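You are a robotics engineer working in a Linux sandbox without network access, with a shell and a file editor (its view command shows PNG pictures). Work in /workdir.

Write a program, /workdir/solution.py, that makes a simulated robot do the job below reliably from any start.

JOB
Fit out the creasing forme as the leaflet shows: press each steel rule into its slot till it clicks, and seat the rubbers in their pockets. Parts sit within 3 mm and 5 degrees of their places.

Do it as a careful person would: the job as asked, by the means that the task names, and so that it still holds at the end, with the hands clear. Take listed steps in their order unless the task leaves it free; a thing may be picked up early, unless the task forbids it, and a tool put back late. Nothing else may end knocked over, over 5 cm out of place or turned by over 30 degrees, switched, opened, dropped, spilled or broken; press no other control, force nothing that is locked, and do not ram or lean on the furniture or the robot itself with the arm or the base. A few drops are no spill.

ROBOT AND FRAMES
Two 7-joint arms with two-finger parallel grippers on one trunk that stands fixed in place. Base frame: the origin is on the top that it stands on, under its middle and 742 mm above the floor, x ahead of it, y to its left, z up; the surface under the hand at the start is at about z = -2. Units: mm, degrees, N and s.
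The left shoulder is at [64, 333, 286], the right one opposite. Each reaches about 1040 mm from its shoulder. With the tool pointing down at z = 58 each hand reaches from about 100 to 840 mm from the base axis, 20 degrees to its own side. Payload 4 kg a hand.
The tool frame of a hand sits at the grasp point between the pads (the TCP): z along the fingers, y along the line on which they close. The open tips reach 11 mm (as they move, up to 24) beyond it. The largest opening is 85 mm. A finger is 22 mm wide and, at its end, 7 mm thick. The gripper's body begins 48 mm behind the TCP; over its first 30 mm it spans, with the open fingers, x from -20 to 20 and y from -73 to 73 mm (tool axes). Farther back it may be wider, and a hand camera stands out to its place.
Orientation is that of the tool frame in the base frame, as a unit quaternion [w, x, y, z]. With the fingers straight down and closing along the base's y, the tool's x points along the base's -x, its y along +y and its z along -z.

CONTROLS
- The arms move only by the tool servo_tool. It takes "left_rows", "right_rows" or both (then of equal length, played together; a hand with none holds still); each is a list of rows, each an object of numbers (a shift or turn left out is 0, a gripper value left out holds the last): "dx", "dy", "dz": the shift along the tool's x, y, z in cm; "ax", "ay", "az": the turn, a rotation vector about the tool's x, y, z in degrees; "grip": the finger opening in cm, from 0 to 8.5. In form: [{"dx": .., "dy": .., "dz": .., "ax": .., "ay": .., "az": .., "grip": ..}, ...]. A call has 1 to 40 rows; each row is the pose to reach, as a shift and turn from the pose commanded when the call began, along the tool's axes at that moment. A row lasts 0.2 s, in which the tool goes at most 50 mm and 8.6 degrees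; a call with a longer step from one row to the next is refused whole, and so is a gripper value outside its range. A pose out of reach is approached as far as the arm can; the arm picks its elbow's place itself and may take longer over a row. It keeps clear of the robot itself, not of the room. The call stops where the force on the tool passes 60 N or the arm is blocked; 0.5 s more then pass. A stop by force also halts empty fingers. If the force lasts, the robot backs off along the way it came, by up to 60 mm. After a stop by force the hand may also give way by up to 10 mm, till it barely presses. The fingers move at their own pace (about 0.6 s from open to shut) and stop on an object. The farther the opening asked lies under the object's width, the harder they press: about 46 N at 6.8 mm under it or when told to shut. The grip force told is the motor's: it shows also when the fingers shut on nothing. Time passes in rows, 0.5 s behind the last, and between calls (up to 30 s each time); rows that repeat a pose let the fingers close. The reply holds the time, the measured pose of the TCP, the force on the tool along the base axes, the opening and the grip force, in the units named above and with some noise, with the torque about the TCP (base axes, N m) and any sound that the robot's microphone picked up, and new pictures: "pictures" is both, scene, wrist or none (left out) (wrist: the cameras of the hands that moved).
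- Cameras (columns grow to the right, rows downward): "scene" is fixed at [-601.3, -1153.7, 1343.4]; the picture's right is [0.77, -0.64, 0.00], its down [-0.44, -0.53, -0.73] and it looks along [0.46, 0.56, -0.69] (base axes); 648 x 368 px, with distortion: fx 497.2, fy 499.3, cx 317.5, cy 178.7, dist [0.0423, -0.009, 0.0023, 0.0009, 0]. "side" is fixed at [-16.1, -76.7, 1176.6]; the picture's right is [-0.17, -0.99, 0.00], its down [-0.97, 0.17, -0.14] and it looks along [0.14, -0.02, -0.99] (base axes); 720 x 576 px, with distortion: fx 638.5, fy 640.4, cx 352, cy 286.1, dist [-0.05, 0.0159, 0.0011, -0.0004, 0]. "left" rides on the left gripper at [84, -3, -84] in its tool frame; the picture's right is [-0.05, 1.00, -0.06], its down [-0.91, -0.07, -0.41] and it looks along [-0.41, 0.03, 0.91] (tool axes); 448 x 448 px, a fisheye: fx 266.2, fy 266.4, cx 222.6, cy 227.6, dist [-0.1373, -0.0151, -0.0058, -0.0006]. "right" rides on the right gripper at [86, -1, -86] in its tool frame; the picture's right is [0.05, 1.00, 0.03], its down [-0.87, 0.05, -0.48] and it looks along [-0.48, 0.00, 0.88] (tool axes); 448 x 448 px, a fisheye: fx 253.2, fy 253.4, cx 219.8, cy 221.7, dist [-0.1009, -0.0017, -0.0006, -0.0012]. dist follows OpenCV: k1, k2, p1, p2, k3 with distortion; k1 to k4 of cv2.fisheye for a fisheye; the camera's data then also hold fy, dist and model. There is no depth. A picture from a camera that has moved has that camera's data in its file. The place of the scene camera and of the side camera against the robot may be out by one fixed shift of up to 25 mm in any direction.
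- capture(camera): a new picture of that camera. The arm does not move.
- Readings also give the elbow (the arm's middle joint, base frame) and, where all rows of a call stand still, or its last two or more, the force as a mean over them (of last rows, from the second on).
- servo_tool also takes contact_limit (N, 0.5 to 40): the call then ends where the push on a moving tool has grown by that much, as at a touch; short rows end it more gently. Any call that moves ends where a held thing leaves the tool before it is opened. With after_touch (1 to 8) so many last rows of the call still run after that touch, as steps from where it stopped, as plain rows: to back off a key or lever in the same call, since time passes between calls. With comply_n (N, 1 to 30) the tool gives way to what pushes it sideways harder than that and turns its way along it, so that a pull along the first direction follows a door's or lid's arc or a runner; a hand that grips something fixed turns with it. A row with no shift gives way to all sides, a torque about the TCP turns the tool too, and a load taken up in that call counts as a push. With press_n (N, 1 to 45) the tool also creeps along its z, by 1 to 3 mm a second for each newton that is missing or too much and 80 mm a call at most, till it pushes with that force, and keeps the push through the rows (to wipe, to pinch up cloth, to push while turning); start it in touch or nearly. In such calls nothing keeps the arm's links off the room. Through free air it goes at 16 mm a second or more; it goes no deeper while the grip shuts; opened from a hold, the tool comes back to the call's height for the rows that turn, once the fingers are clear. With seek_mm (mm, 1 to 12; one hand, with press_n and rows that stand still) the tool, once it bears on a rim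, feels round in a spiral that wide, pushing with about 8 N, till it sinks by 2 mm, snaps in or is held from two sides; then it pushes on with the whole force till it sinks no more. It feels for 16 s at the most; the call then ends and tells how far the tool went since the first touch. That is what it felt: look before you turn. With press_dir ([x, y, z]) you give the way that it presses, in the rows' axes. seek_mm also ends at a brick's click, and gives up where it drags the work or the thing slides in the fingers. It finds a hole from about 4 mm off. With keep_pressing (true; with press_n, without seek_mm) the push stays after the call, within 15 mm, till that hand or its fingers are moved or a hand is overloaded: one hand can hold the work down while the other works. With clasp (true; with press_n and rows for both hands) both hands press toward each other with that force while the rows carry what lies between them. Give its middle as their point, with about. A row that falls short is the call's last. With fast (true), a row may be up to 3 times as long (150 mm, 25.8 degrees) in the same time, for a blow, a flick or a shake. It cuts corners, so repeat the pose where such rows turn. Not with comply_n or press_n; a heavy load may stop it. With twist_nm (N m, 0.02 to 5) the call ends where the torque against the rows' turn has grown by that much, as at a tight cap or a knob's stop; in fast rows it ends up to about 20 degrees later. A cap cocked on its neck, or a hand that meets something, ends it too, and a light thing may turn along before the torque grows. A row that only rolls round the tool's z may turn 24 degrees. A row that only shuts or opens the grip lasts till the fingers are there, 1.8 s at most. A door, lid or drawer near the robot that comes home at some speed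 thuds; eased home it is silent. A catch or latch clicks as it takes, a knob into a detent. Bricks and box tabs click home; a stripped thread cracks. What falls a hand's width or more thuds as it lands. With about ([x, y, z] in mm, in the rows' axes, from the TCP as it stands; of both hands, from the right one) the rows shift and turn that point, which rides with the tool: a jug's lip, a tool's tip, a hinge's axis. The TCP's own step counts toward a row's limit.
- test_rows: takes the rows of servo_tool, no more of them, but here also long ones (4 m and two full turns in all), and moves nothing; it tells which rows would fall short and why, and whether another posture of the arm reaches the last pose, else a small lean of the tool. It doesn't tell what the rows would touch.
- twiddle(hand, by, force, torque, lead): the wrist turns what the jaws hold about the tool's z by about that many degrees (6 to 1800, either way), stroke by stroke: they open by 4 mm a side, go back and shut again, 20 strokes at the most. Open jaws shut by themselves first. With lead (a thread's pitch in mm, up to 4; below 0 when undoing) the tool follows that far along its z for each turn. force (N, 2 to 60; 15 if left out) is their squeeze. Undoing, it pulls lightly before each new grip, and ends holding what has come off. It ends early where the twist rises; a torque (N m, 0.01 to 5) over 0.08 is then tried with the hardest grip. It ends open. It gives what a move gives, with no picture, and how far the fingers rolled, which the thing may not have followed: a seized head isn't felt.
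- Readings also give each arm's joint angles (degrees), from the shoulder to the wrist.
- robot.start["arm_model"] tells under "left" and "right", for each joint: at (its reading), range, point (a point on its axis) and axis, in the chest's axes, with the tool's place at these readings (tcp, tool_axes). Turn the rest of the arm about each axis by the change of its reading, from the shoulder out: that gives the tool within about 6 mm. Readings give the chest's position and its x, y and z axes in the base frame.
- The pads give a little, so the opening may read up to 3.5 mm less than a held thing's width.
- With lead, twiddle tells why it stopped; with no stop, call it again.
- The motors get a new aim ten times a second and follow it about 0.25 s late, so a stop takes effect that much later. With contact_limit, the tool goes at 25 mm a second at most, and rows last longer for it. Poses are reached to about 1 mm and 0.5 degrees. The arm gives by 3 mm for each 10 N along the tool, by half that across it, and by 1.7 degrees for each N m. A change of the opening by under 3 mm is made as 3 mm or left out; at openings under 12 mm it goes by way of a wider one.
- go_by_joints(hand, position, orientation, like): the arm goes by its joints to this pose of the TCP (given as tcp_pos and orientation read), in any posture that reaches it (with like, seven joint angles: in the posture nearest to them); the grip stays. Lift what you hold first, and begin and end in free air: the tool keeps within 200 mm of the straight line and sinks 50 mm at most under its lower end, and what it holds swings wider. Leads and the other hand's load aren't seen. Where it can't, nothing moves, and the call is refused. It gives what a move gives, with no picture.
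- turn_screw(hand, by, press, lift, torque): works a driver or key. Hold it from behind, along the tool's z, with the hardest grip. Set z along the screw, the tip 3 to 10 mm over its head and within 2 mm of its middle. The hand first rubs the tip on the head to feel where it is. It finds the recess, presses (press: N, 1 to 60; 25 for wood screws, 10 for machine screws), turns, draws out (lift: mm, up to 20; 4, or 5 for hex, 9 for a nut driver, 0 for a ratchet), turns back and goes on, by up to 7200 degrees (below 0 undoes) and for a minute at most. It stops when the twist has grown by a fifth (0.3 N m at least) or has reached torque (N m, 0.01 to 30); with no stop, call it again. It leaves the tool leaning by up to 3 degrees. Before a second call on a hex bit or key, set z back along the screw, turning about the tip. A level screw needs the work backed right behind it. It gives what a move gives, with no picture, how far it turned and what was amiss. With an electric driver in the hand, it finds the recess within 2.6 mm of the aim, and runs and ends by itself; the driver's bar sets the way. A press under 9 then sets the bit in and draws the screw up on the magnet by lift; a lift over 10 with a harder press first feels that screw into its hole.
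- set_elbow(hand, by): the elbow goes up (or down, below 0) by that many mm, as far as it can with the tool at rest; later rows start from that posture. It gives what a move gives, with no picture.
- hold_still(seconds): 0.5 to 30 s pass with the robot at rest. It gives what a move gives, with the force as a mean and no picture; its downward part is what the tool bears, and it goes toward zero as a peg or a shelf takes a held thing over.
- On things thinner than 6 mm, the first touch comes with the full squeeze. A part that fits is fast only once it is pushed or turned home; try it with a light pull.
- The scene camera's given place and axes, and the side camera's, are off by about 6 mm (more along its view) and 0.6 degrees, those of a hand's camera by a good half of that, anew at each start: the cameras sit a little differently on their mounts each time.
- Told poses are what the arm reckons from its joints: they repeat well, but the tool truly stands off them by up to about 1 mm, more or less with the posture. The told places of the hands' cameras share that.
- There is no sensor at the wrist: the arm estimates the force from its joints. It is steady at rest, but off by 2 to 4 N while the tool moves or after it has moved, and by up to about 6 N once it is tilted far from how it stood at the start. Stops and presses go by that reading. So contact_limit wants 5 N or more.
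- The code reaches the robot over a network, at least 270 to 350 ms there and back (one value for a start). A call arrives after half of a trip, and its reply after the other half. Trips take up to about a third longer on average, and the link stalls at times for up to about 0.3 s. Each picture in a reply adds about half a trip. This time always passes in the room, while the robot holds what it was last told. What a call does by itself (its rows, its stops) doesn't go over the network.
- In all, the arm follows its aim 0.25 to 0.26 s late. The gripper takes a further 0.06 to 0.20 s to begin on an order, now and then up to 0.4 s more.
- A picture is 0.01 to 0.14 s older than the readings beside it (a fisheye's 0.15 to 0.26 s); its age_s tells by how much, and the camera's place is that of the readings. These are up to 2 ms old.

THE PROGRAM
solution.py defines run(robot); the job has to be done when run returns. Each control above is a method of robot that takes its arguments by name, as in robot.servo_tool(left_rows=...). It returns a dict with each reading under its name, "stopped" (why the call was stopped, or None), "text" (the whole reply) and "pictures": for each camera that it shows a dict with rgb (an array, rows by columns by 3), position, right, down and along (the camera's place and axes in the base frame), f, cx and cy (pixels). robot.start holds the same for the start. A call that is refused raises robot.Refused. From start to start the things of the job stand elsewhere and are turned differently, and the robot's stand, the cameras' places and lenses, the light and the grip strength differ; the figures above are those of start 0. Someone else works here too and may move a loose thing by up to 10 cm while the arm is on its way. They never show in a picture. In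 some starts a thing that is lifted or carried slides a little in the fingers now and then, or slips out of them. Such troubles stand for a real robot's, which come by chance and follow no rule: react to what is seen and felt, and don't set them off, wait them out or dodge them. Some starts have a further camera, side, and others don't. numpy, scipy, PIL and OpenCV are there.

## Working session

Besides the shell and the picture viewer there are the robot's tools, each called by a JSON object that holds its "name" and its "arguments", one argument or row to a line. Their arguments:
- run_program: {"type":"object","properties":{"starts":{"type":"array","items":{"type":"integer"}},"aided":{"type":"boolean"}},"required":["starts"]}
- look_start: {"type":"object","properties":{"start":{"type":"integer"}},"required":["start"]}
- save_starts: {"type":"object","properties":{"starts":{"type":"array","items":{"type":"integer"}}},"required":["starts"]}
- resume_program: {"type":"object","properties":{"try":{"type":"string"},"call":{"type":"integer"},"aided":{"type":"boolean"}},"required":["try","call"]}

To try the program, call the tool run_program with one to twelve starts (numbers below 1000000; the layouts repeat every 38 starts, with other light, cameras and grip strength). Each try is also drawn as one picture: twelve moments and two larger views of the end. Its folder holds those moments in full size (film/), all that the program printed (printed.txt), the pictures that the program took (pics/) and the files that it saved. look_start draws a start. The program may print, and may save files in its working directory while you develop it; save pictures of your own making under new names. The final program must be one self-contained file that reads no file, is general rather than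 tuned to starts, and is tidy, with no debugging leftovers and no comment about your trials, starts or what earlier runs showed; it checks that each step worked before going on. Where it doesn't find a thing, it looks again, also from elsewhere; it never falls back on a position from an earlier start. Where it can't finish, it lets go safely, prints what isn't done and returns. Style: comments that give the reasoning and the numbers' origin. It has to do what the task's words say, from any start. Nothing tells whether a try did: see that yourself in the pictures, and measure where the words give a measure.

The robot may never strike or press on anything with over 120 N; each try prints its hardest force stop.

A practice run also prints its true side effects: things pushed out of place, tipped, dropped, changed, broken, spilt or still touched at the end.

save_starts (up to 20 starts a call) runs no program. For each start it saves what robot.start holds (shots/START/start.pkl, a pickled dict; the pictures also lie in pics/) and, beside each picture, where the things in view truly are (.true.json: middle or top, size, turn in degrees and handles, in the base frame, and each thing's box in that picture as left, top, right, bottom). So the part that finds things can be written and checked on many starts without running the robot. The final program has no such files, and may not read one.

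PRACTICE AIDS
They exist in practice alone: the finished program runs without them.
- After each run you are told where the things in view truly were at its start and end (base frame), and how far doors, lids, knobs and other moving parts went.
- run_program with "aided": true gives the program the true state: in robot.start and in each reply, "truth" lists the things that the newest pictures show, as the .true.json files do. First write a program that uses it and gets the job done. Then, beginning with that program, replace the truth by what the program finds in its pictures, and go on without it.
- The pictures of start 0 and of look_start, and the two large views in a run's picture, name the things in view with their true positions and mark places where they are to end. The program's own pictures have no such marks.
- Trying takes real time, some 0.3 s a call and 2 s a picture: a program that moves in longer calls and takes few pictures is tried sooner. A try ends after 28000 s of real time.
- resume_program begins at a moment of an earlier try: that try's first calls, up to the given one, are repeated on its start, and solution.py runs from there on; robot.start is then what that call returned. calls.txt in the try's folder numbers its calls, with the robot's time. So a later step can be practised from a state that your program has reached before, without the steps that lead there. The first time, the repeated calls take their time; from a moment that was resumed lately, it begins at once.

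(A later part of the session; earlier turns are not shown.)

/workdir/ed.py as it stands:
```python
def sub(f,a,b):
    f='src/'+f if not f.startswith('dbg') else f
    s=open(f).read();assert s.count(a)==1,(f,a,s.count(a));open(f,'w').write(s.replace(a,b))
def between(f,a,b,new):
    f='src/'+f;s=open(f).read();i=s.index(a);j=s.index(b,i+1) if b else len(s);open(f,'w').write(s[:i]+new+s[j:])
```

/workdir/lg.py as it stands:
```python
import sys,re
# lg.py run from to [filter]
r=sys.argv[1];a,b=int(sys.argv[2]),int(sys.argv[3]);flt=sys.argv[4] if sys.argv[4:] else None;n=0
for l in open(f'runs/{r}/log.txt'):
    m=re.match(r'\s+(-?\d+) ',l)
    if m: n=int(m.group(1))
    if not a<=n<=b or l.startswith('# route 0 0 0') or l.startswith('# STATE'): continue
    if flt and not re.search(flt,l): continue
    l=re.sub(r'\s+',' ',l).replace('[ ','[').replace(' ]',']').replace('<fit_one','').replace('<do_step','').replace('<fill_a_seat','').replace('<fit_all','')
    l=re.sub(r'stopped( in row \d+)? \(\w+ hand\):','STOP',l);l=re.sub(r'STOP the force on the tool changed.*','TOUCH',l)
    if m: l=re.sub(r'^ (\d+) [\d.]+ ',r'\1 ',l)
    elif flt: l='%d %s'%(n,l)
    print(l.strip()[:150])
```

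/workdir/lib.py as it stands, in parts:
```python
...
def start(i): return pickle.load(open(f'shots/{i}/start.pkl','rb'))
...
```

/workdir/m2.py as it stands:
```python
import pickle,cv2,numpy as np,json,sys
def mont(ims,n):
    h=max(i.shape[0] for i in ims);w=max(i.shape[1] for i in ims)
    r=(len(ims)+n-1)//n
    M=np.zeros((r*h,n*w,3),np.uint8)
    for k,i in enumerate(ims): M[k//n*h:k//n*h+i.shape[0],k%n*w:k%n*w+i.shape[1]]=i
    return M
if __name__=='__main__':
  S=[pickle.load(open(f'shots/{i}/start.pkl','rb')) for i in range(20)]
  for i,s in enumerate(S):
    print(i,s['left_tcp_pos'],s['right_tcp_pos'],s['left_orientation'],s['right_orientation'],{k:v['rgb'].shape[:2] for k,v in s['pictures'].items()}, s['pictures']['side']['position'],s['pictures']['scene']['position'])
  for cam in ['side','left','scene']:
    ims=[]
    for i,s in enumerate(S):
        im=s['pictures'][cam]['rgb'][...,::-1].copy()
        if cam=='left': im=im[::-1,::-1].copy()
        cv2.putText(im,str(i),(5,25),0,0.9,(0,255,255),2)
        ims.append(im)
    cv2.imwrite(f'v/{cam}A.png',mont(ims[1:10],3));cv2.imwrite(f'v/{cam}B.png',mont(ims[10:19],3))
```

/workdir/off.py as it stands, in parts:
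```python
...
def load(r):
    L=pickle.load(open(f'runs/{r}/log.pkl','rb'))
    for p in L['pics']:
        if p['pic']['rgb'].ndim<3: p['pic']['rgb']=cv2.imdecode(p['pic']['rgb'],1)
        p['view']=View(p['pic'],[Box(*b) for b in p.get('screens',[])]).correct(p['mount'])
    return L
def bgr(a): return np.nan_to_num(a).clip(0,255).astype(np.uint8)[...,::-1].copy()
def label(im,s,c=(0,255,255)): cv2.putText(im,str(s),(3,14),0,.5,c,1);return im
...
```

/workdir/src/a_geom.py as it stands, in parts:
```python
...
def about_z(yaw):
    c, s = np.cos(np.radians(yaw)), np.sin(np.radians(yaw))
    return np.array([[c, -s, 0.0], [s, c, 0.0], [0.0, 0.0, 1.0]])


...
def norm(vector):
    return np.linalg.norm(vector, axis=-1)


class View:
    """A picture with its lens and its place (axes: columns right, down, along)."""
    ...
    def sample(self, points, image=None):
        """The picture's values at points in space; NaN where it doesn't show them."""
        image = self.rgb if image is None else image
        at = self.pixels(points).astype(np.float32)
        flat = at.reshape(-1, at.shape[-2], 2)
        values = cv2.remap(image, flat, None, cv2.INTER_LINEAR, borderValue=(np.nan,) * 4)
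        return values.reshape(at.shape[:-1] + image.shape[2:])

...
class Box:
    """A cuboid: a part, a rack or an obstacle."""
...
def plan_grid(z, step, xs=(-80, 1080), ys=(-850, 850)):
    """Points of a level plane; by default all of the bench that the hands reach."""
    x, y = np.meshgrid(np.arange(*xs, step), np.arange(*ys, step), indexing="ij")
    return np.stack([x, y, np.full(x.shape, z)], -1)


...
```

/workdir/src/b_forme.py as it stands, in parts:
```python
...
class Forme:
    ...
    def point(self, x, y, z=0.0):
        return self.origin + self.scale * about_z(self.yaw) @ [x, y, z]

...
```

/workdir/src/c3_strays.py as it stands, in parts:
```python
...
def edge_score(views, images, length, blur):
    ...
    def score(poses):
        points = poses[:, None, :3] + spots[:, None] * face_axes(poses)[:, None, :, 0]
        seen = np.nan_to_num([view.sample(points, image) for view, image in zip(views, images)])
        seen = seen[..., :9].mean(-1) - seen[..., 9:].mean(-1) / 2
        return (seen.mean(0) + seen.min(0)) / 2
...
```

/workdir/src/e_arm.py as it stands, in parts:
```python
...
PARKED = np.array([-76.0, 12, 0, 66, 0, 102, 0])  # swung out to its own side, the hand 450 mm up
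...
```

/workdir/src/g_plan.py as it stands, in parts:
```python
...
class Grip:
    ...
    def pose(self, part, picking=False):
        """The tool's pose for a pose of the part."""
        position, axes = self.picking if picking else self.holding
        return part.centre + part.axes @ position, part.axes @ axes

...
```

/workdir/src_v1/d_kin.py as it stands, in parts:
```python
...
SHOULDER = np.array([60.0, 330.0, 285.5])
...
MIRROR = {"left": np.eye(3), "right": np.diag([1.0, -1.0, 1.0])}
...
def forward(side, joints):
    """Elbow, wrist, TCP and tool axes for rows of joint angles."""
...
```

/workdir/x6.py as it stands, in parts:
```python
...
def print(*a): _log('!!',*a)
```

View /workdir/v/a.png

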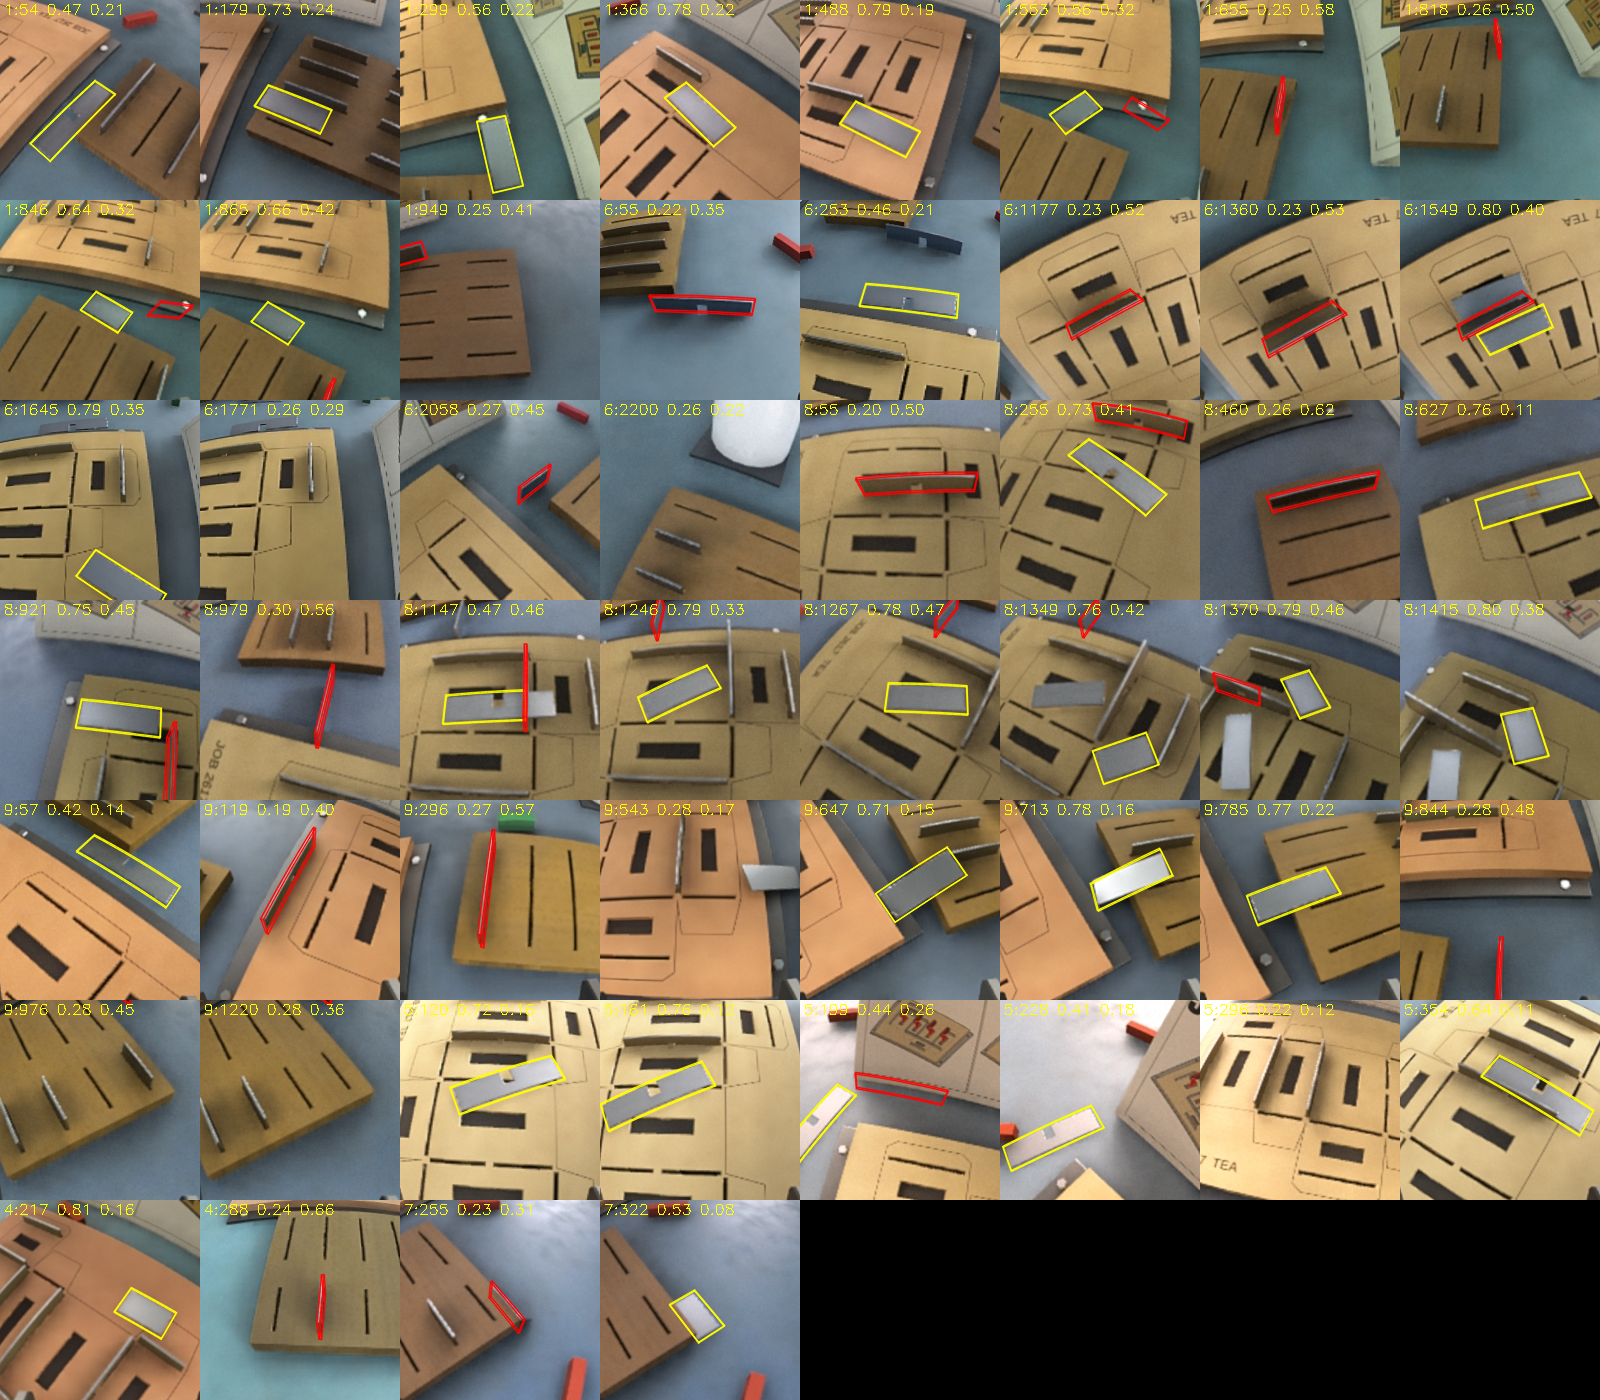

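```bash
cd /workdir && python3 - <<'E'
from ed import *
sub('c3_strays.py','''        seen = seen[..., :9].mean(-1) - seen[..., 9:].mean(-1) / 2''','''        seen = np.sort(seen[..., :9])[..., 1:6].mean(-1) - seen[..., 9:].max(-1) / 2''')
E
python3 t_edge.py | awk '{print $1,$2,$(NF-8),$(NF-3),$(NF-2),$(NF-1),$NF}' | tr -d "(',)" | paste - - - 
```

```text
023_1 54 0.47 0.13 d69 z9.2 p5	023_1 179 0.73 0.15 d113 z7.5 p3	023_1 299 0.56 0.18 d26 z6.7 p-0
023_1 366 0.78 0.20 d116 z8.1 p2	023_1 488 0.79 0.09 d133 z24.9 p-14	023_1 553 0.56 0.23 d65 z12.1 p10
023_1 655 0.25 0.56 d1 z39.6 p-1	023_1 818 0.26 0.49 d88 z39.6 p4	023_1 846 0.64 0.34 d96 z39.7 p-3
023_1 865 0.66 0.41 d93 z38.4 p-1	023_1 949 0.25 0.42 d119 z38.2 p2	023_6 55 0.22 0.24 d1 z23.5 p-2
023_6 253 0.46 0.09 d95 z16.2 p13	023_6 1177 0.23 0.51 d7 z39.4 p-12	023_6 1360 0.23 0.49 d3 z60.0 p-11
023_6 1549 0.80 0.36 d2 z39.5 p-12	023_6 1645 0.79 0.34 d133 z65.7 p22	023_6 1771 0.26 0.23 d130 z56.7 p-10
023_6 2058 0.27 0.43 d50 z24.9 p-6	023_6 2200 0.26 0.19 d150 z37.8 p-9	023_8 55 0.20 0.49 d6 z42.4 p3
023_8 255 0.73 0.37 d80 z42.1 p3	023_8 460 0.26 0.62 d2 z33.0 p2	023_8 627 0.76 0.08 d16 z29.4 p-6
023_8 921 0.75 0.37 d67 z43.1 p7	023_8 979 0.30 0.53 d13 z29.9 p-6	023_8 1147 0.47 0.44 d3 z42.3 p-0
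023_8 1246 0.79 0.24 d134 z28.4 p-4	023_8 1267 0.78 0.44 d110 z29.3 p-4	023_8 1349 0.76 0.39 d107 z28.1 p-0
023_8 1370 0.79 0.41 d71 z40.7 p9	023_8 1415 0.80 0.39 d54 z39.2 p9	023_9 57 0.42 0.07 d33 z16.9 p-16
023_9 119 0.19 0.40 d9 z32.9 p-1	023_9 296 0.27 0.59 d2 z33.7 p1	023_9 543 0.28 0.09 d44 z27.1 p-16
023_9 647 0.71 0.13 d108 z23.1 p-16	023_9 713 0.78 0.11 d93 z23.3 p-20	023_9 785 0.77 0.15 d147 z12.3 p3
023_9 844 0.28 0.47 d70 z27.5 p-5	023_9 976 0.28 0.40 d161 z29.4 p6	023_9 1220 0.28 0.29 d161 z27.3 p1
018_5 120 0.72 0.13 d157 z40.4 p-22	018_5 161 0.76 0.09 d130 z24.5 p-4	018_5 199 0.44 0.20 d45 z11.6 p5
018_5 228 0.41 0.11 d47 z8.0 p1	018_5 296 0.22 0.05 d142 z38.8 p-17	018_5 354 0.64 0.06 d136 z39.3 p-12
018_4 217 0.81 0.14 d77 z16.8 p-2	018_4 288 0.24 0.66 d1 z32.1 p1	018_7 255 0.23 0.28 d5 z19.7 p5
018_7 322 0.53 0.07 d143 z43.0 p-1		
```

```bash
cd /workdir && F="PLAN|SEEN|fallen|Setback|SHORT|DRAG|STOP|TOUCH|TEST|SEATED|no view"; python3 lg.py 023_start1 1290 1800 "$F" | cut -c1-135
```

```text
1293 # SEEN [0.17 -1.18 0.] -0.1839210120296002 1.0 0.09248087458734247
1302 !! Setback with a red rubber: TEST drop
1315 # fallen rubber [269.19 201.16 17.44] [-0.01 -0.08 1.] 0.8918918918918919
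1315 # fallen rubber [525. 289.08 -0.9] [0.07 -0.15 0.99] 0.673076923076923
1315 # PLAN red right [269.19 201.16 16.63] [-0. 0. 1.] 0 0 0 [0. 0. 22.53] 23.44395905994248
1318 # SEEN [-0.33 -0.11 0.] 0.3135986708895757 1.0 0.0005211484657923628
1328 # SHORT red 0.16109412983203697 0.16109412983203697 [-0.41 0.23 -0.16]
1333 # TEST ok red
1333 # PLAN red left [628.64 252.66 -0.54] [0. 0. 1.] 0 0 -10 [3.54 0. 24.07] 23.446694922056892
1341 # SEEN [-0.54 -1.04 0.] 0.026819023347925963 0.967741935483871 0.015446192722328028
1350 !! Setback with a red rubber: TEST drop
1361 # fallen rubber [477.53 -84.73 -2.11] [-0.03 0.97 0.25] 0.7831325301204819
1361 # fallen rubber [523.67 289.83 -0.09] [-0.01 -0.05 1.] 0.7161803713527851
1380 # fallen rubber [196.25 -157.09 0.42] [-0.01 0.05 1.] 0.7541899441340782
1380 # fallen rubber [477.32 -84.36 -1.84] [-0.01 1. -0.08] 0.8928571428571429
1380 # PLAN red left [196.25 -157.09 -0.54] [0. 0. 1.] 0 0 0 [0. 0. 22.53] 23.44395905994248
1388 # SEEN [0.66 0.05 0.] 1.8290728216328347 1.0 -0.04883553243864189
1398 # SHORT red 1.989803689022807 0.08980368902280844 [-0.91 0.63 -0.09]
1403 # TEST ok red
1403 # PLAN red left [523.41 289.89 -0.54] [0. 0. 1.] 0 0 0 [0. 0. 22.53] 23.446694922056892
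1406 # SEEN [-0.26 -1.63 0.] 0.11015295817236392 1.0 -0.018085224531265296
1413 !! Setback with a red rubber: TEST drop
1424 # fallen rubber [426.44 132. 15.5] [-0.01 0.96 0.27] 0.7096774193548387
1424 # PLAN red left [426.44 132. 14.73] [-0. 1. 0.] 0 270 70 [0. 19.34 14.38] 59.694562175237046
1429 # SEEN [-1.44 0.48 0.] -0.7073424942341404 0.9583333333333334 -0.016951607974226006
1442 !! Setback with a red rubber: the arm falls short of a pose
1453 # fallen rubber [360.54 89.79 15.41] [0.03 0.99 0.14] 0.8266666666666667
1453 # PLAN red left [360.54 89.79 14.73] [-0. 1. 0.] 180 270 -20 [-0. 14.73 -20.59] 59.694562175237046
1456 # SEEN [0. 0. 0.] 0.0 0.0 0
1456 !! Setback with a red rubber: a part isn't where it was
1465 # fallen rubber [360.42 89.22 17.01] [-0.01 0.99 -0.14] 0.7319587628865979
1465 # PLAN red right [360.42 89.22 14.73] [0. 1. 0.] 180 270 -20 [-0. 14.73 -20.59] 59.694562175237046
1475 # SEEN [0. 0. 0.] 0.0 0.0 0
1479 !! Setback with a red rubber: the hand met something on its way
1492 # fallen rubber [360.72 89.45 17.37] [-0.09 -0.99 0.12] 0.7888888888888889
1492 # PLAN red left [360.72 89.45 14.72] [-0. -1. -0.] 180 90 -20 [0. -14.73 -20.6] 59.68316274976032
1502 # SEEN [0. 0. 0.] 0.0 0.0 0
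1512 # SHORT red 0.38015770466256527 0.38015770466256527 [-0.67 0.59 -0.16]
1517 # TEST ok red
1517 # DRAG [477.32 -84.36 -2.44] [0. 1. 0.] [-21.49 -82.24 0.]
1541 # fallen rubber [461.44 -155.79 -1.48] [0.01 1. -0.03] 0.9789473684210527
1541 # PLAN red right [461.44 -155.79 -2.44] [0. 1. 0.] 180 90 70 [-0. 19.34 -14.39] 59.68316274976032
1545 # SEEN [-0.07 -0.4 0.] -0.621512408723504 1.0 -0.12731320255957068
1554 !! Setback with a red rubber: TEST drop
1570 # fallen rubber [379.92 -25.73 24.29] [-0.29 -0.66 0.7] 0.7553191489361702
1580 # fallen rubber [379.97 -26.26 24.55] [-0.25 0.69 -0.68] 0.71875
1580 # PLAN red right [379.97 -26.26 24.16] [-0.25 0.69 -0.68] 180 90 20 [-0. 4.73 -20.6] 59.68316274976032
1583 # SEEN [-0.3 -0.33 0.] 1.2002765159728312 1.0 -0.12895467924226786
1596 # SHORT red 3.7685845963661535 1.0685845963661578 [0.35 -1.01 -1.01]
1601 # TEST ok red
1616 # SEATED [0.08 0.01 0.4] 0.3776500912474028
1616 # SEATED [-0.41 -0.39 -0.58] 0.78797142803078
1616 # SEATED [0.52 -0.3 -0.13] 0.1496704750743182
1616 # SEATED [-0.34 0.59 0.34] 0.3769549608395865
1616 # PLAN green right [143.57 -59.19 -0.54] [0. 0. 1.] 0 180 0 [0. 0. 22.53] 23.446694922056892
1621 # SEEN [1.98 -0.26 0.] -0.4402187782511646 1.0 -0.09646185837602166
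1628 !! Setback with a green rubber: TEST drop
1629 # PLAN green right [-32.09 -528.22 -0.54] [0. 0. 1.] 0 90 10 [-0. -3.35 22.96] 46.33187717982743
1641 # SEEN [0. 0. 0.] 0.0 0.0 0
1641 !! Setback with a green rubber: a part isn't where it was
1657 # fallen rubber [3.62 -532.76 -0.53] [0. 0. 1.] 0.0
1664 # fallen rubber [-27.46 -530.34 25.3] [-0.1 0.18 0.98] 0.2962962962962963
1664 # fallen rubber [43.22 -535.57 -12.24] [-0.02 0.18 0.98] 0.32558139534883723
1664 # fallen rubber [119.45 -77.13 -0.39] [0.02 -0.06 1.] 0.5993150684931506
1687 # fallen rubber [-73.75 -250. -0.53] [0. 0. 1.] 0.0
1693 # fallen rubber [-21.32 -532.11 -0.53] [0. 0. 1.] 0.0
1693 # fallen rubber [17.26 -536.88 22.81] [-0.01 -0.56 0.83] 0.0
1712 # PLAN green left [358.23 451.51 -0.54] [0. 0. 1.] 0 0 10 [-3.54 0. 24.07] 23.44395905994248
1718 # SEEN [0. 0. 0.] 0.0 0.0 0
1718 !! Setback with a green rubber: a part isn't where it was
1780 # PLAN green left [348.4 432.75 -0.54] [0. 0. 1.] 0 90 0 [0. 0. 21.4] 46.34008476617067
1783 # SEEN [-0.33 -1.68 0.] -1.2267376121825144 0.9642857142857143 -0.26122847803490634
1793 # SHORT green 2.6916474652139186 -0.20835253478608706 [-0.98 1.4 0.21]
1798 # TEST ok green
1798 # PLAN green left [118.31 -81.43 -0.54] [0. 0. 1.] 0 270 0 [0. 0. 21.4] 46.33187717982743
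```

View /workdir/runs/023_start9/film.png

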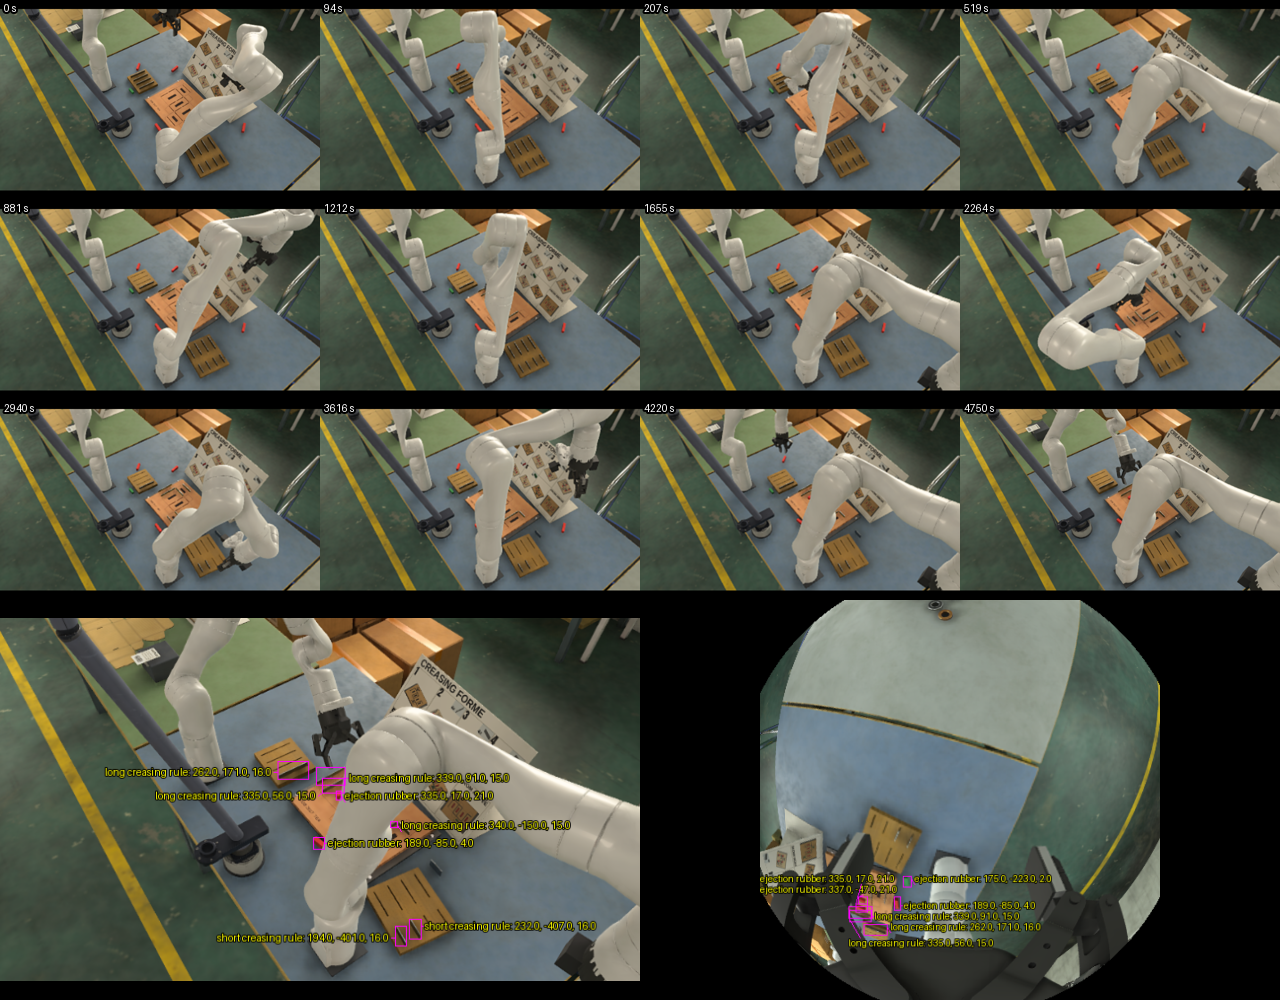

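```bash
cd /workdir && F="PLAN|SEEN|fallen|Setback|SHORT|DRAG|STOP|TEST|no view"; python3 lg.py 023_start9 1680 1990 "$F" | cut -c1-125 | uniq -f1
```

```text
1686 !! Setback with a red rubber: TEST drop
1687 # PLAN red left [947.61 600.17 4.07] [0. 0. 1.] 0 0 45 [-9.4 8.54 21.09] 24.880093963140055
1694 # SEEN [0. 0. 0.] 0.0 0.0 0
1694 !! Setback with a red rubber: a part isn't where it was
1705 # no view [1098.66 608.57 10.49] a place is out of reach
1716 # fallen rubber [883.75 822.5 4.07] [0. 0. 1.] 0.0
1725 # fallen rubber [847.33 417.53 4.07] [0. 0. 1.] 0.0
1725 # no view [1023.66 738.47 10.49] a place is out of reach
1739 # fallen rubber [787.9 517.8 4.07] [0. 0. 1.] 0.0
1739 # fallen rubber [856.25 775. 4.07] [0. 0. 1.] 0.0
1759 # PLAN red left [375.24 384.98 4.07] [0. 0. 1.] 0 0 0 [0. 0. 21.93] 24.879558356514533
1762 # SEEN [0.04 -1.38 0.] 0.019874805730843548 1.0 -0.011650125956583495
1771 # SHORT red 0.2007161242201576 0.2007161242201576 [0.26 0.3 -0.2]
1776 # TEST ok red
1776 # DRAG [969.93 648.16 4.07] [0. 0. 1.] [-16.1 -11.86 0.]
1776 !! Setback with a red rubber: a part is out of reach
1777 # DRAG [969.93 648.16 4.07] [0. 0. 1.] [-16.1 -11.86 0.]
1777 !! Setback with a red rubber: a part is out of reach
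1778 # DRAG [969.93 648.16 4.07] [0. 0. 1.] [-16.1 -11.86 0.]
1778 !! Setback with a red rubber: a part is out of reach
1779 # DRAG [969.93 648.16 4.07] [0. 0. 1.] [-16.1 -11.86 0.]
1779 !! Setback with a red rubber: a part is out of reach
1780 # DRAG [969.93 648.16 4.07] [0. 0. 1.] [-16.1 -11.86 0.]
1780 !! Setback with a red rubber: a part is out of reach
1781 # DRAG [969.93 648.16 4.07] [0. 0. 1.] [-16.1 -11.86 0.]
1781 !! Setback with a red rubber: a part is out of reach
1782 # TEST FAILED red too many setbacks with a red rubber
1793 # PLAN green left [150.46 -187.76 4.07] [0. 0. 1.] 0 0 0 [0. 0. 21.93] 24.879558356514533
1798 # SEEN [1.17 0.89 0.] -0.8956409858743655 1.0 -0.0915056736803464
1805 !! Setback with a green rubber: TEST drop
1806 # PLAN green right [171.27 195.42 4.07] [0. 0. 1.] 0 90 0 [0. 0. 20.32] 50.6386750695436
1816 # SEEN [-0.58 -0.84 0.] 1.8919496269581657 1.0 -0.05736202828029439
1826 # SHORT green 0.19995074185492 0.19995074185492 [-0.27 -0.2 -0.2]
1831 # TEST ok green
1831 # PLAN green right [762.05 -352.94 4.07] [0. 0. 1.] 0 90 0 [0. 0. 20.32] 50.640281889420166
1836 # SEEN [0. 0. 0.] 0.0 0.0 0
1836 !! Setback with a green rubber: a part isn't where it was
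1837 # PLAN green right [767.77 -388.52 4.07] [0. 0. 1.] 0 270 0 [0. 0. 20.32] 50.640281889420166
1840 # SEEN [0. 0. 0.] 0.0 0.0 0
1840 !! Setback with a green rubber: a part isn't where it was
1841 # PLAN green right [830.8 -340.8 4.07] [0. 0. 1.] 0 180 10 [11.7 -0. 23.47] 24.880093963140055
1844 # SEEN [0. 0. 0.] 0.0 0.0 0
1844 !! Setback with a green rubber: a part isn't where it was
1853 # fallen rubber [770.55 -216.1 3.47] [0. 0. 1.] 0.0
1853 # fallen rubber [773.75 -362.5 3.47] [0. 0. 1.] 0.0
1853 # fallen rubber [798.75 -118.75 3.47] [0. 0. 1.] 0.0
1853 # fallen rubber [802.5 -376.25 3.47] [0. 0. 1.] 0.0
1853 # fallen rubber [810. -346.25 3.47] [0. 0. 1.] 0.0
1853 # fallen rubber [809.66 -443.31 -10.27] [0.02 1. 0.05] 0.3611111111111111
1853 # fallen rubber [828.7 -204.31 3.47] [0. 0. 1.] 0.0
1853 # fallen rubber [836.98 -347.05 -4.49] [-0.98 0.12 -0.13] 0.2727272727272727
1853 # fallen rubber [907.24 -354.07 3.47] [0. 0. 1.] 0.0
1853 # fallen rubber [900. -151.25 3.47] [0. 0. 1.] 0.0
1856 # no view [973.33 -337.86 10.49] the arm was stopped on its way
1856 # no view [973.33 -337.86 10.49] a place is out of reach
1863 # no view [748.33 -207.96 10.49] a place is out of reach
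1863 # fallen rubber [739.67 252.19 -6.89] [-0.97 0.21 0.14] 0.5490196078431373
1863 # fallen rubber [738.43 146.84 1.24] [0.04 0.07 1.] 0.5882352941176471
1863 # fallen rubber [738.87 120.46 2.92] [-1. -0.02 -0.03] 0.6166666666666667
1863 # fallen rubber [751.69 -92.33 3.47] [0. 0. 1.] 0.0
1863 # fallen rubber [862.8 -126.8 3.67] [0.18 0.97 0.15] 0.3
1863 # fallen rubber [1075.06 241.8 5.62] [-0.88 -0.28 -0.39] 0.4375
1869 # no view [738.87 120.46 10.49] a place is out of reach
1871 # fallen rubber [749.11 36.36 7.85] [0.27 0.96 0.02] 0.5
1871 # fallen rubber [762.78 -98.91 0.1] [-0.01 0.08 1.] 0.421875
1871 # fallen rubber [793.48 -200.88 4.07] [0. 0. 1.] 0.0
1882 # fallen rubber [772.5 -306.25 3.47] [0. 0. 1.] 0.0
1882 # fallen rubber [787.4 -228.27 3.47] [0. 0. 1.] 0.0
1882 # fallen rubber [830.13 -508.93 29.64] [-0.99 0.03 -0.11] 0.36585365853658536
1882 # fallen rubber [820. -265. 3.47] [0. 0. 1.] 0.0
1882 # fallen rubber [879.25 -543.5 3.47] [0. 0. 1.] 0.0
1886 # no view [898.33 -207.96 10.49] a place is out of reach
1886 # fallen rubber [821.25 -517.5 3.47] [0. 0. 1.] 0.0
1886 # fallen rubber [842.29 -493.81 3.47] [0. 0. 1.] 0.0
1886 # fallen rubber [861.25 -288.75 3.47] [0. 0. 1.] 0.0
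1886 # fallen rubber [867.3 -366.22 3.47] [0. 0. 1.] 0.0
1886 # fallen rubber [885. -101.25 3.47] [0. 0. 1.] 0.0
1886 # fallen rubber [1010. -332.5 3.47] [0. 0. 1.] 0.0
1892 # fallen rubber [751.25 -148.75 3.47] [0. 0. 1.] 0.0
1892 # fallen rubber [763.75 -371.25 3.47] [0. 0. 1.] 0.0
1892 # fallen rubber [810.51 -479.31 3.47] [0. 0. 1.] 0.0
1896 # no view [898.33 -467.76 10.49] a place is out of reach
1896 # fallen rubber [851.25 -208.75 3.47] [0. 0. 1.] 0.0
1896 # fallen rubber [860. -565. 3.47] [0. 0. 1.] 0.0
1896 # fallen rubber [883.75 -308.75 3.47] [0. 0. 1.] 0.0
1896 # fallen rubber [944.1 -557.36 3.47] [0. 0. 1.] 0.0
1916 # PLAN green left [163.22 -196.01 4.07] [0. 0. 1.] 0 0 0 [0. 0. 21.93] 24.880093963140055
1924 # SEEN [-0.52 2.03 0.] 7.788047055001158 0.3548387096774194 0.1434622968683279
1924 !! Setback with a green rubber: a part isn't where it was
1928 # no view [162.6 -196.3 10.49] no clear way for the arm
1930 # fallen rubber [162.87 -193.98 3.93] [-0.09 -0.34 0.93] 0.8548387096774194
1930 # PLAN green left [162.87 -193.98 5.77] [0. -0.35 0.94] 0 90 20 [-0. -5.18 22.72] 50.6386750695436
1934 # SEEN [-0.73 1.35 0.] -0.14823243860666935 0.5357142857142857 -0.34027752409740303
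1941 !! Setback with a green rubber: TEST drop
1945 # no view [193.29 -173.02 10.49] no clear way for the arm
1949 # fallen rubber [186.59 -224.97 3.08] [-0.02 1. 0.07] 0.9166666666666666
1956 # fallen rubber [186.82 -224.82 3.08] [0.01 0.99 -0.12] 0.9560439560439561
1956 # DRAG [186.82 -224.82 1.93] [0. 1. -0.] [-19.66 3.65 0.]
1969 # no view [164.4 -220.3 10.49] no clear way for the arm
1971 # fallen rubber [174.62 -222.78 2.74] [-0.03 1. -0.08] 1.0
1971 # TEST FAILED green too many setbacks with a green rubber
```

```bash
cd /workdir && cat lib.py | head -30; cat mk_layouts.py | head -30; ls shots | tr '\n' ' '
```

```text
import pickle,cv2,numpy as np,json,sys,glob
from m2 import mont
def project(c,P):
    d=np.asarray(P,float)-np.asarray(c['position'])
    x,y,z=d@np.asarray(c['right']),d@np.asarray(c['down']),d@np.asarray(c['along'])
    k=c['dist']
    if c['model']=='fisheye':
        r=np.hypot(x,y)+1e-9;t=np.arctan2(r,z);t=np.minimum(t,1.25);t2=t*t
        s=t*(1+t2*(k[0]+t2*(k[1]+t2*(k[2]+t2*k[3]))))/r
        u,v=x*s,y*s
    else:
        a,b=x/z,y/z;r2=a*a+b*b;s=1+r2*(k[0]+r2*(k[1]+r2*k[4]))
        u=a*s+2*k[2]*a*b+k[3]*(r2+2*a*a);v=b*s+k[2]*(r2+2*b*b)+2*k[3]*a*b
    return np.stack([c['cx']+c['f']*u,c['cy']+c['fy']*v],-1)
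def ortho(c,x0,x1,y0,y1,z,res):
    xs=np.arange(x1,x0,-res);ys=np.arange(y1,y0,-res)
    X,Y=np.meshgrid(xs,ys,indexing='ij')
    uv=project(c,np.stack([X,Y,np.full_like(X,z,dtype=float)],-1)).astype(np.float32)
    return cv2.remap(c['rgb'][...,::-1].copy(),uv[...,0],uv[...,1],cv2.INTER_CUBIC)
def start(i): return pickle.load(open(f'shots/{i}/start.pkl','rb'))
def truth(i):
    T={}
    for f in glob.glob(f'shots/{i}/pics/*.true.json'):
        for t in json.load(open(f))['things']: T[(t['name'],tuple(t['centre']))]=t
    return list(T.values())
def pic(p):
    c=json.load(open(p[:-4]+'.json'));c['rgb']=cv2.imread(p)[...,::-1].copy()
    for k in ['position','right','down','along','dist']: c[k]=np.array(c[k])
    return c
from off import *
import off
off.debug=lambda *a:None
out={}
for i in range(28):
    S=start(i);V=[View(p) for p in S['pictures'].values()];T=truth(i)
    F=[(len(f.measure(v,1.5)[0]),k,f) for k,v in enumerate(V) for f in [spot_forme(v)] if f];f=max(F)[2]
    s=np.mean([max(t['size'])/SIZE[kind_of(t)][0] for t in T if kind_of(t) in('long','medium')])
    z=np.mean([t['foot_top_z'][0] for t in T if kind_of(t) in RUBBERS])
    v=V[max(F)[1]];f=Forme(np.r_[f.pose[:2],z+18*s,f.yaw,s]).fitted(v,[5,5,.01,1,.001],(5,3,1.5))
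    L=find_leaflet(V,f);P=true_parts(T,s)
    for p in P:
        if p.kind in RUBBERS: p.centre[2]=z+8*s
    R=true_racks(P,f);U=[p for p in P if p.kind in RUBBERS]
    def rim(b): 
        g=np.array([(x,y,0) for x in np.linspace(-.5,.5,21) for y in np.linspace(-.5,.5,5)]);return b.centre+(g*b.size)@b.axes.T-4*UP
    print(i,len(R),len(U),'same %.0f'%min([a.distance(rim(b)).min() for a in U for b in U if a is not b and a.kind==b.kind]),'gaps',np.sort([min(a.distance(rim(b)).min() for a in U+R+f.boxes()+L if a is not b) for b in U]).round()[:4],sorted(set(t['name'] for t in T if not kind_of(t))))
    out[i]=dict(forme=f.pose,leaflet=[(b.centre,b.axes,b.size) for b in L],things=[(b.centre,b.axes,b.size,b.kind) for b in R+U])
pickle.dump(out,open('layouts.pkl','wb'))
0 1 10 11 12 13 14 15 16 17 18 19 2 20 21 22 23 24 25 26 27 3 38 39 4 40 42 5 52 6 7 78 8 9 
```

```bash
cd /workdir && cat > m9.py <<'E'
from off import *
Ls=pickle.load(open('layouts.pkl','rb'));ims=[];A=[];B=[]
for i in range(28):
    S=start(i);f=Forme(Ls[i]['forme']);v=View(S['pictures']['scene'])
    st=9;g=plan_grid(0,st,(-700,1100),(-1000,1000))[::-1,::-1];G=f.point(0,0,-18)+g@about_z(f.yaw).T
    im=bgr(v.sample(G))
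    def px(P): return tuple(np.int32((g[0,0]-(P-f.point(0,0,-18))@about_z(f.yaw))[1::-1]/st).tolist())
    for t in Ls[i]['things']:
        b=Box(*t);A.append((b.centre-f.origin)@about_z(f.yaw));B.append(b.centre)
    cv2.polylines(im,[np.int32([px(f.origin+about_z(f.yaw)@[x,y,0]) for x,y in((-350,-600),(-350,600),(400,600),(400,-600))])],True,(0,255,255))
    for s in MIRROR: cv2.circle(im,px(SHOULDER@MIRROR[s]),3,(0,0,255),-1);cv2.circle(im,px(forward(s,PARKED)[2]),3,(255,0,255),-1)
    ims.append(label(im,i));print(i,f.pose[[0,1,3]].round(),end='; ')
A=np.array(A);B=np.array(B);print('\n',np.sort(A[:,:2],0)[[0,1,2,-3,-2,-1]].T,np.sort(B[:,:2],0)[[0,1,2,-3,-2,-1]].T,np.sort(norm(A[:,:2]))[-5:])
cv2.imwrite('v/a.png',mont(ims,7))
E
python3 m9.py
```

```text
Traceback (most recent call last):
  File "/workdir/m9.py", line 12, in <module>
    ims.append(label(im,i));print(i,f.pose[[0,1,3]].round(),end='; ')
                            ~~~~~^^^^^^^^^^^^^^^^^^^^^^^^^^^^^^^^^^^^
TypeError: print() got an unexpected keyword argument 'end'
```

View /workdir/v/a.png

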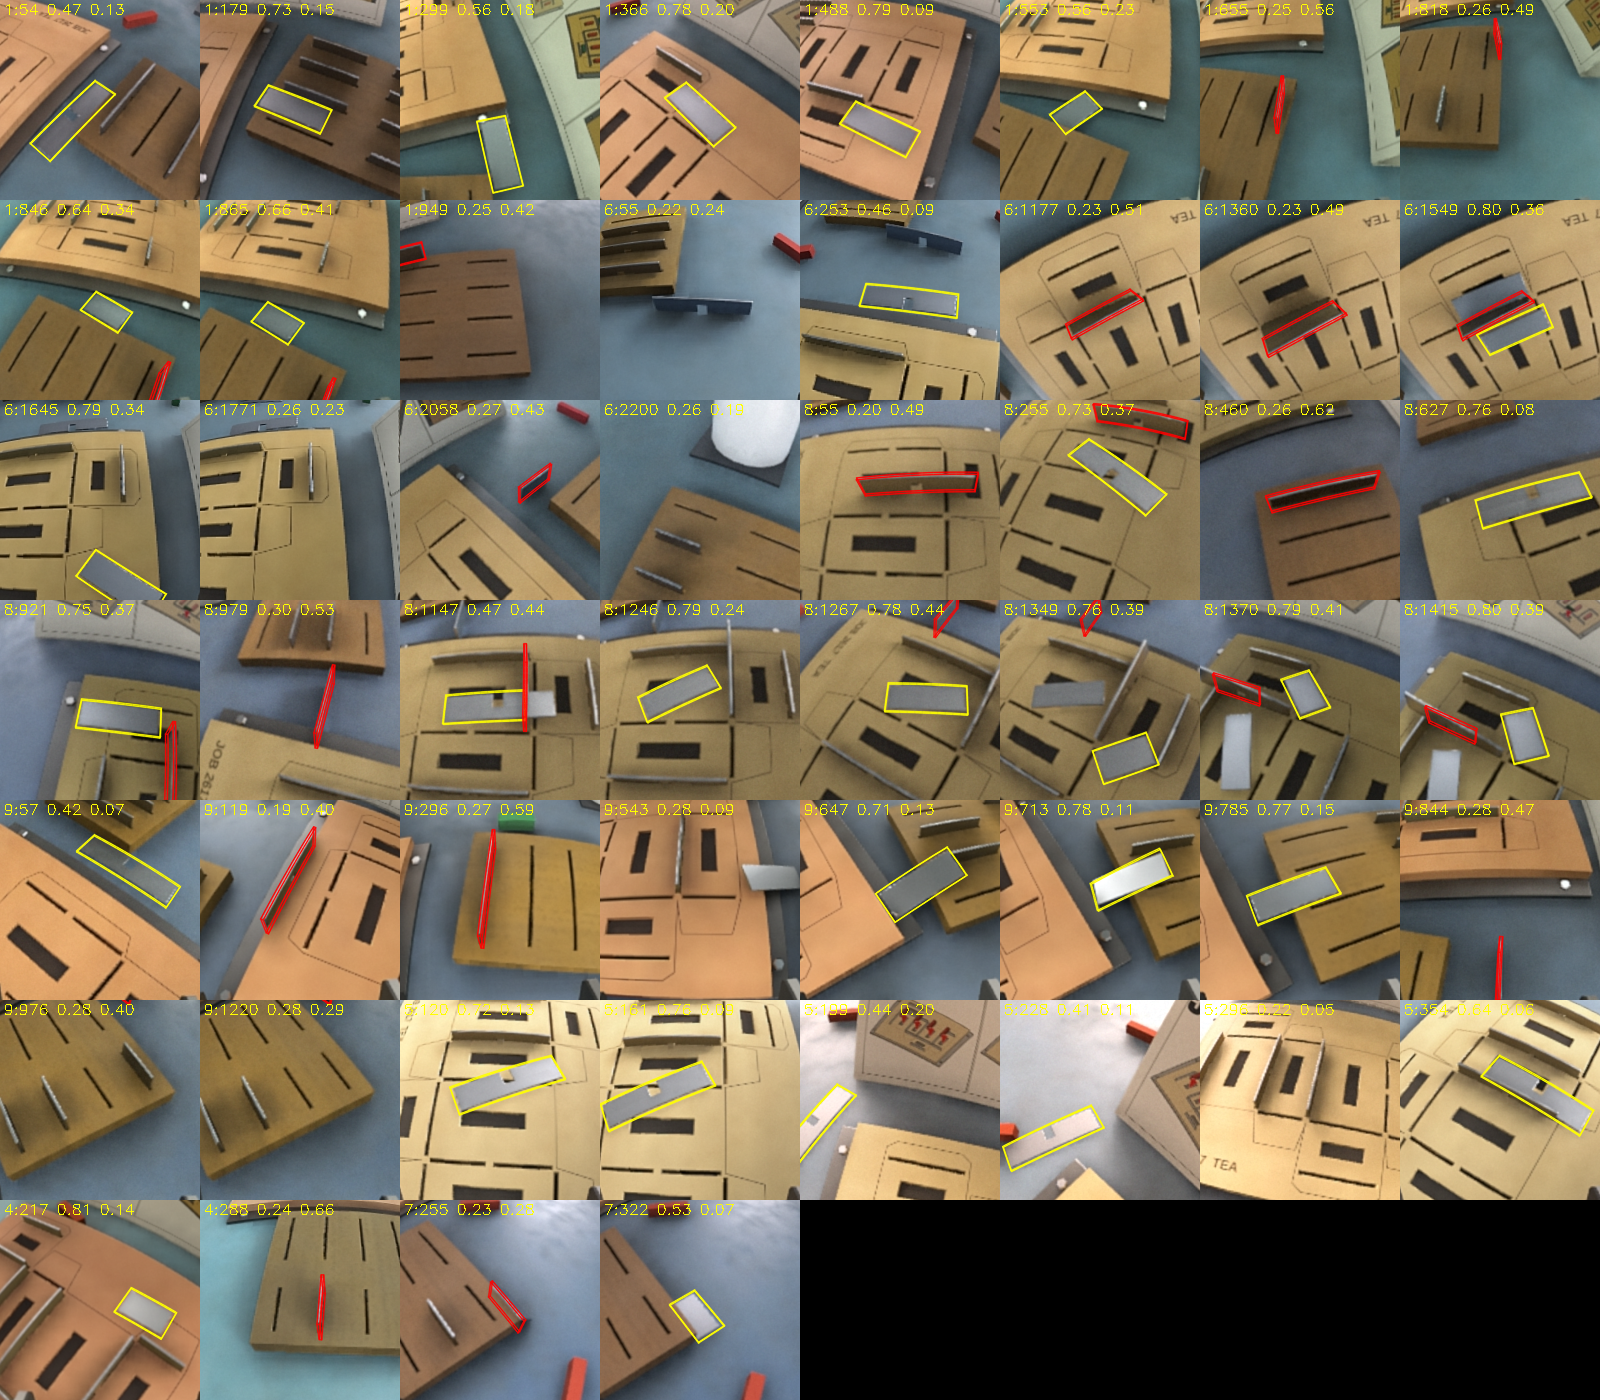

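```bash
cd /workdir && sed -i "s/;print(i,f.pose\[\[0,1,3\]\].round(),end='; ')//" m9.py && python3 m9.py && cp v/a.png v/bench.png
```

```text
 [[-280.23 -274.73 -274.64  259.39  274.53  281.07]
 [-473.73 -461.32 -437.06  453.58  461.88  466.62]] [[  42.    46.    57.   696.   796.5  940. ]
 [-543.  -518.  -415.   502.   514.   569. ]] [461.55 461.93 474.19 480.69 486.28]
```

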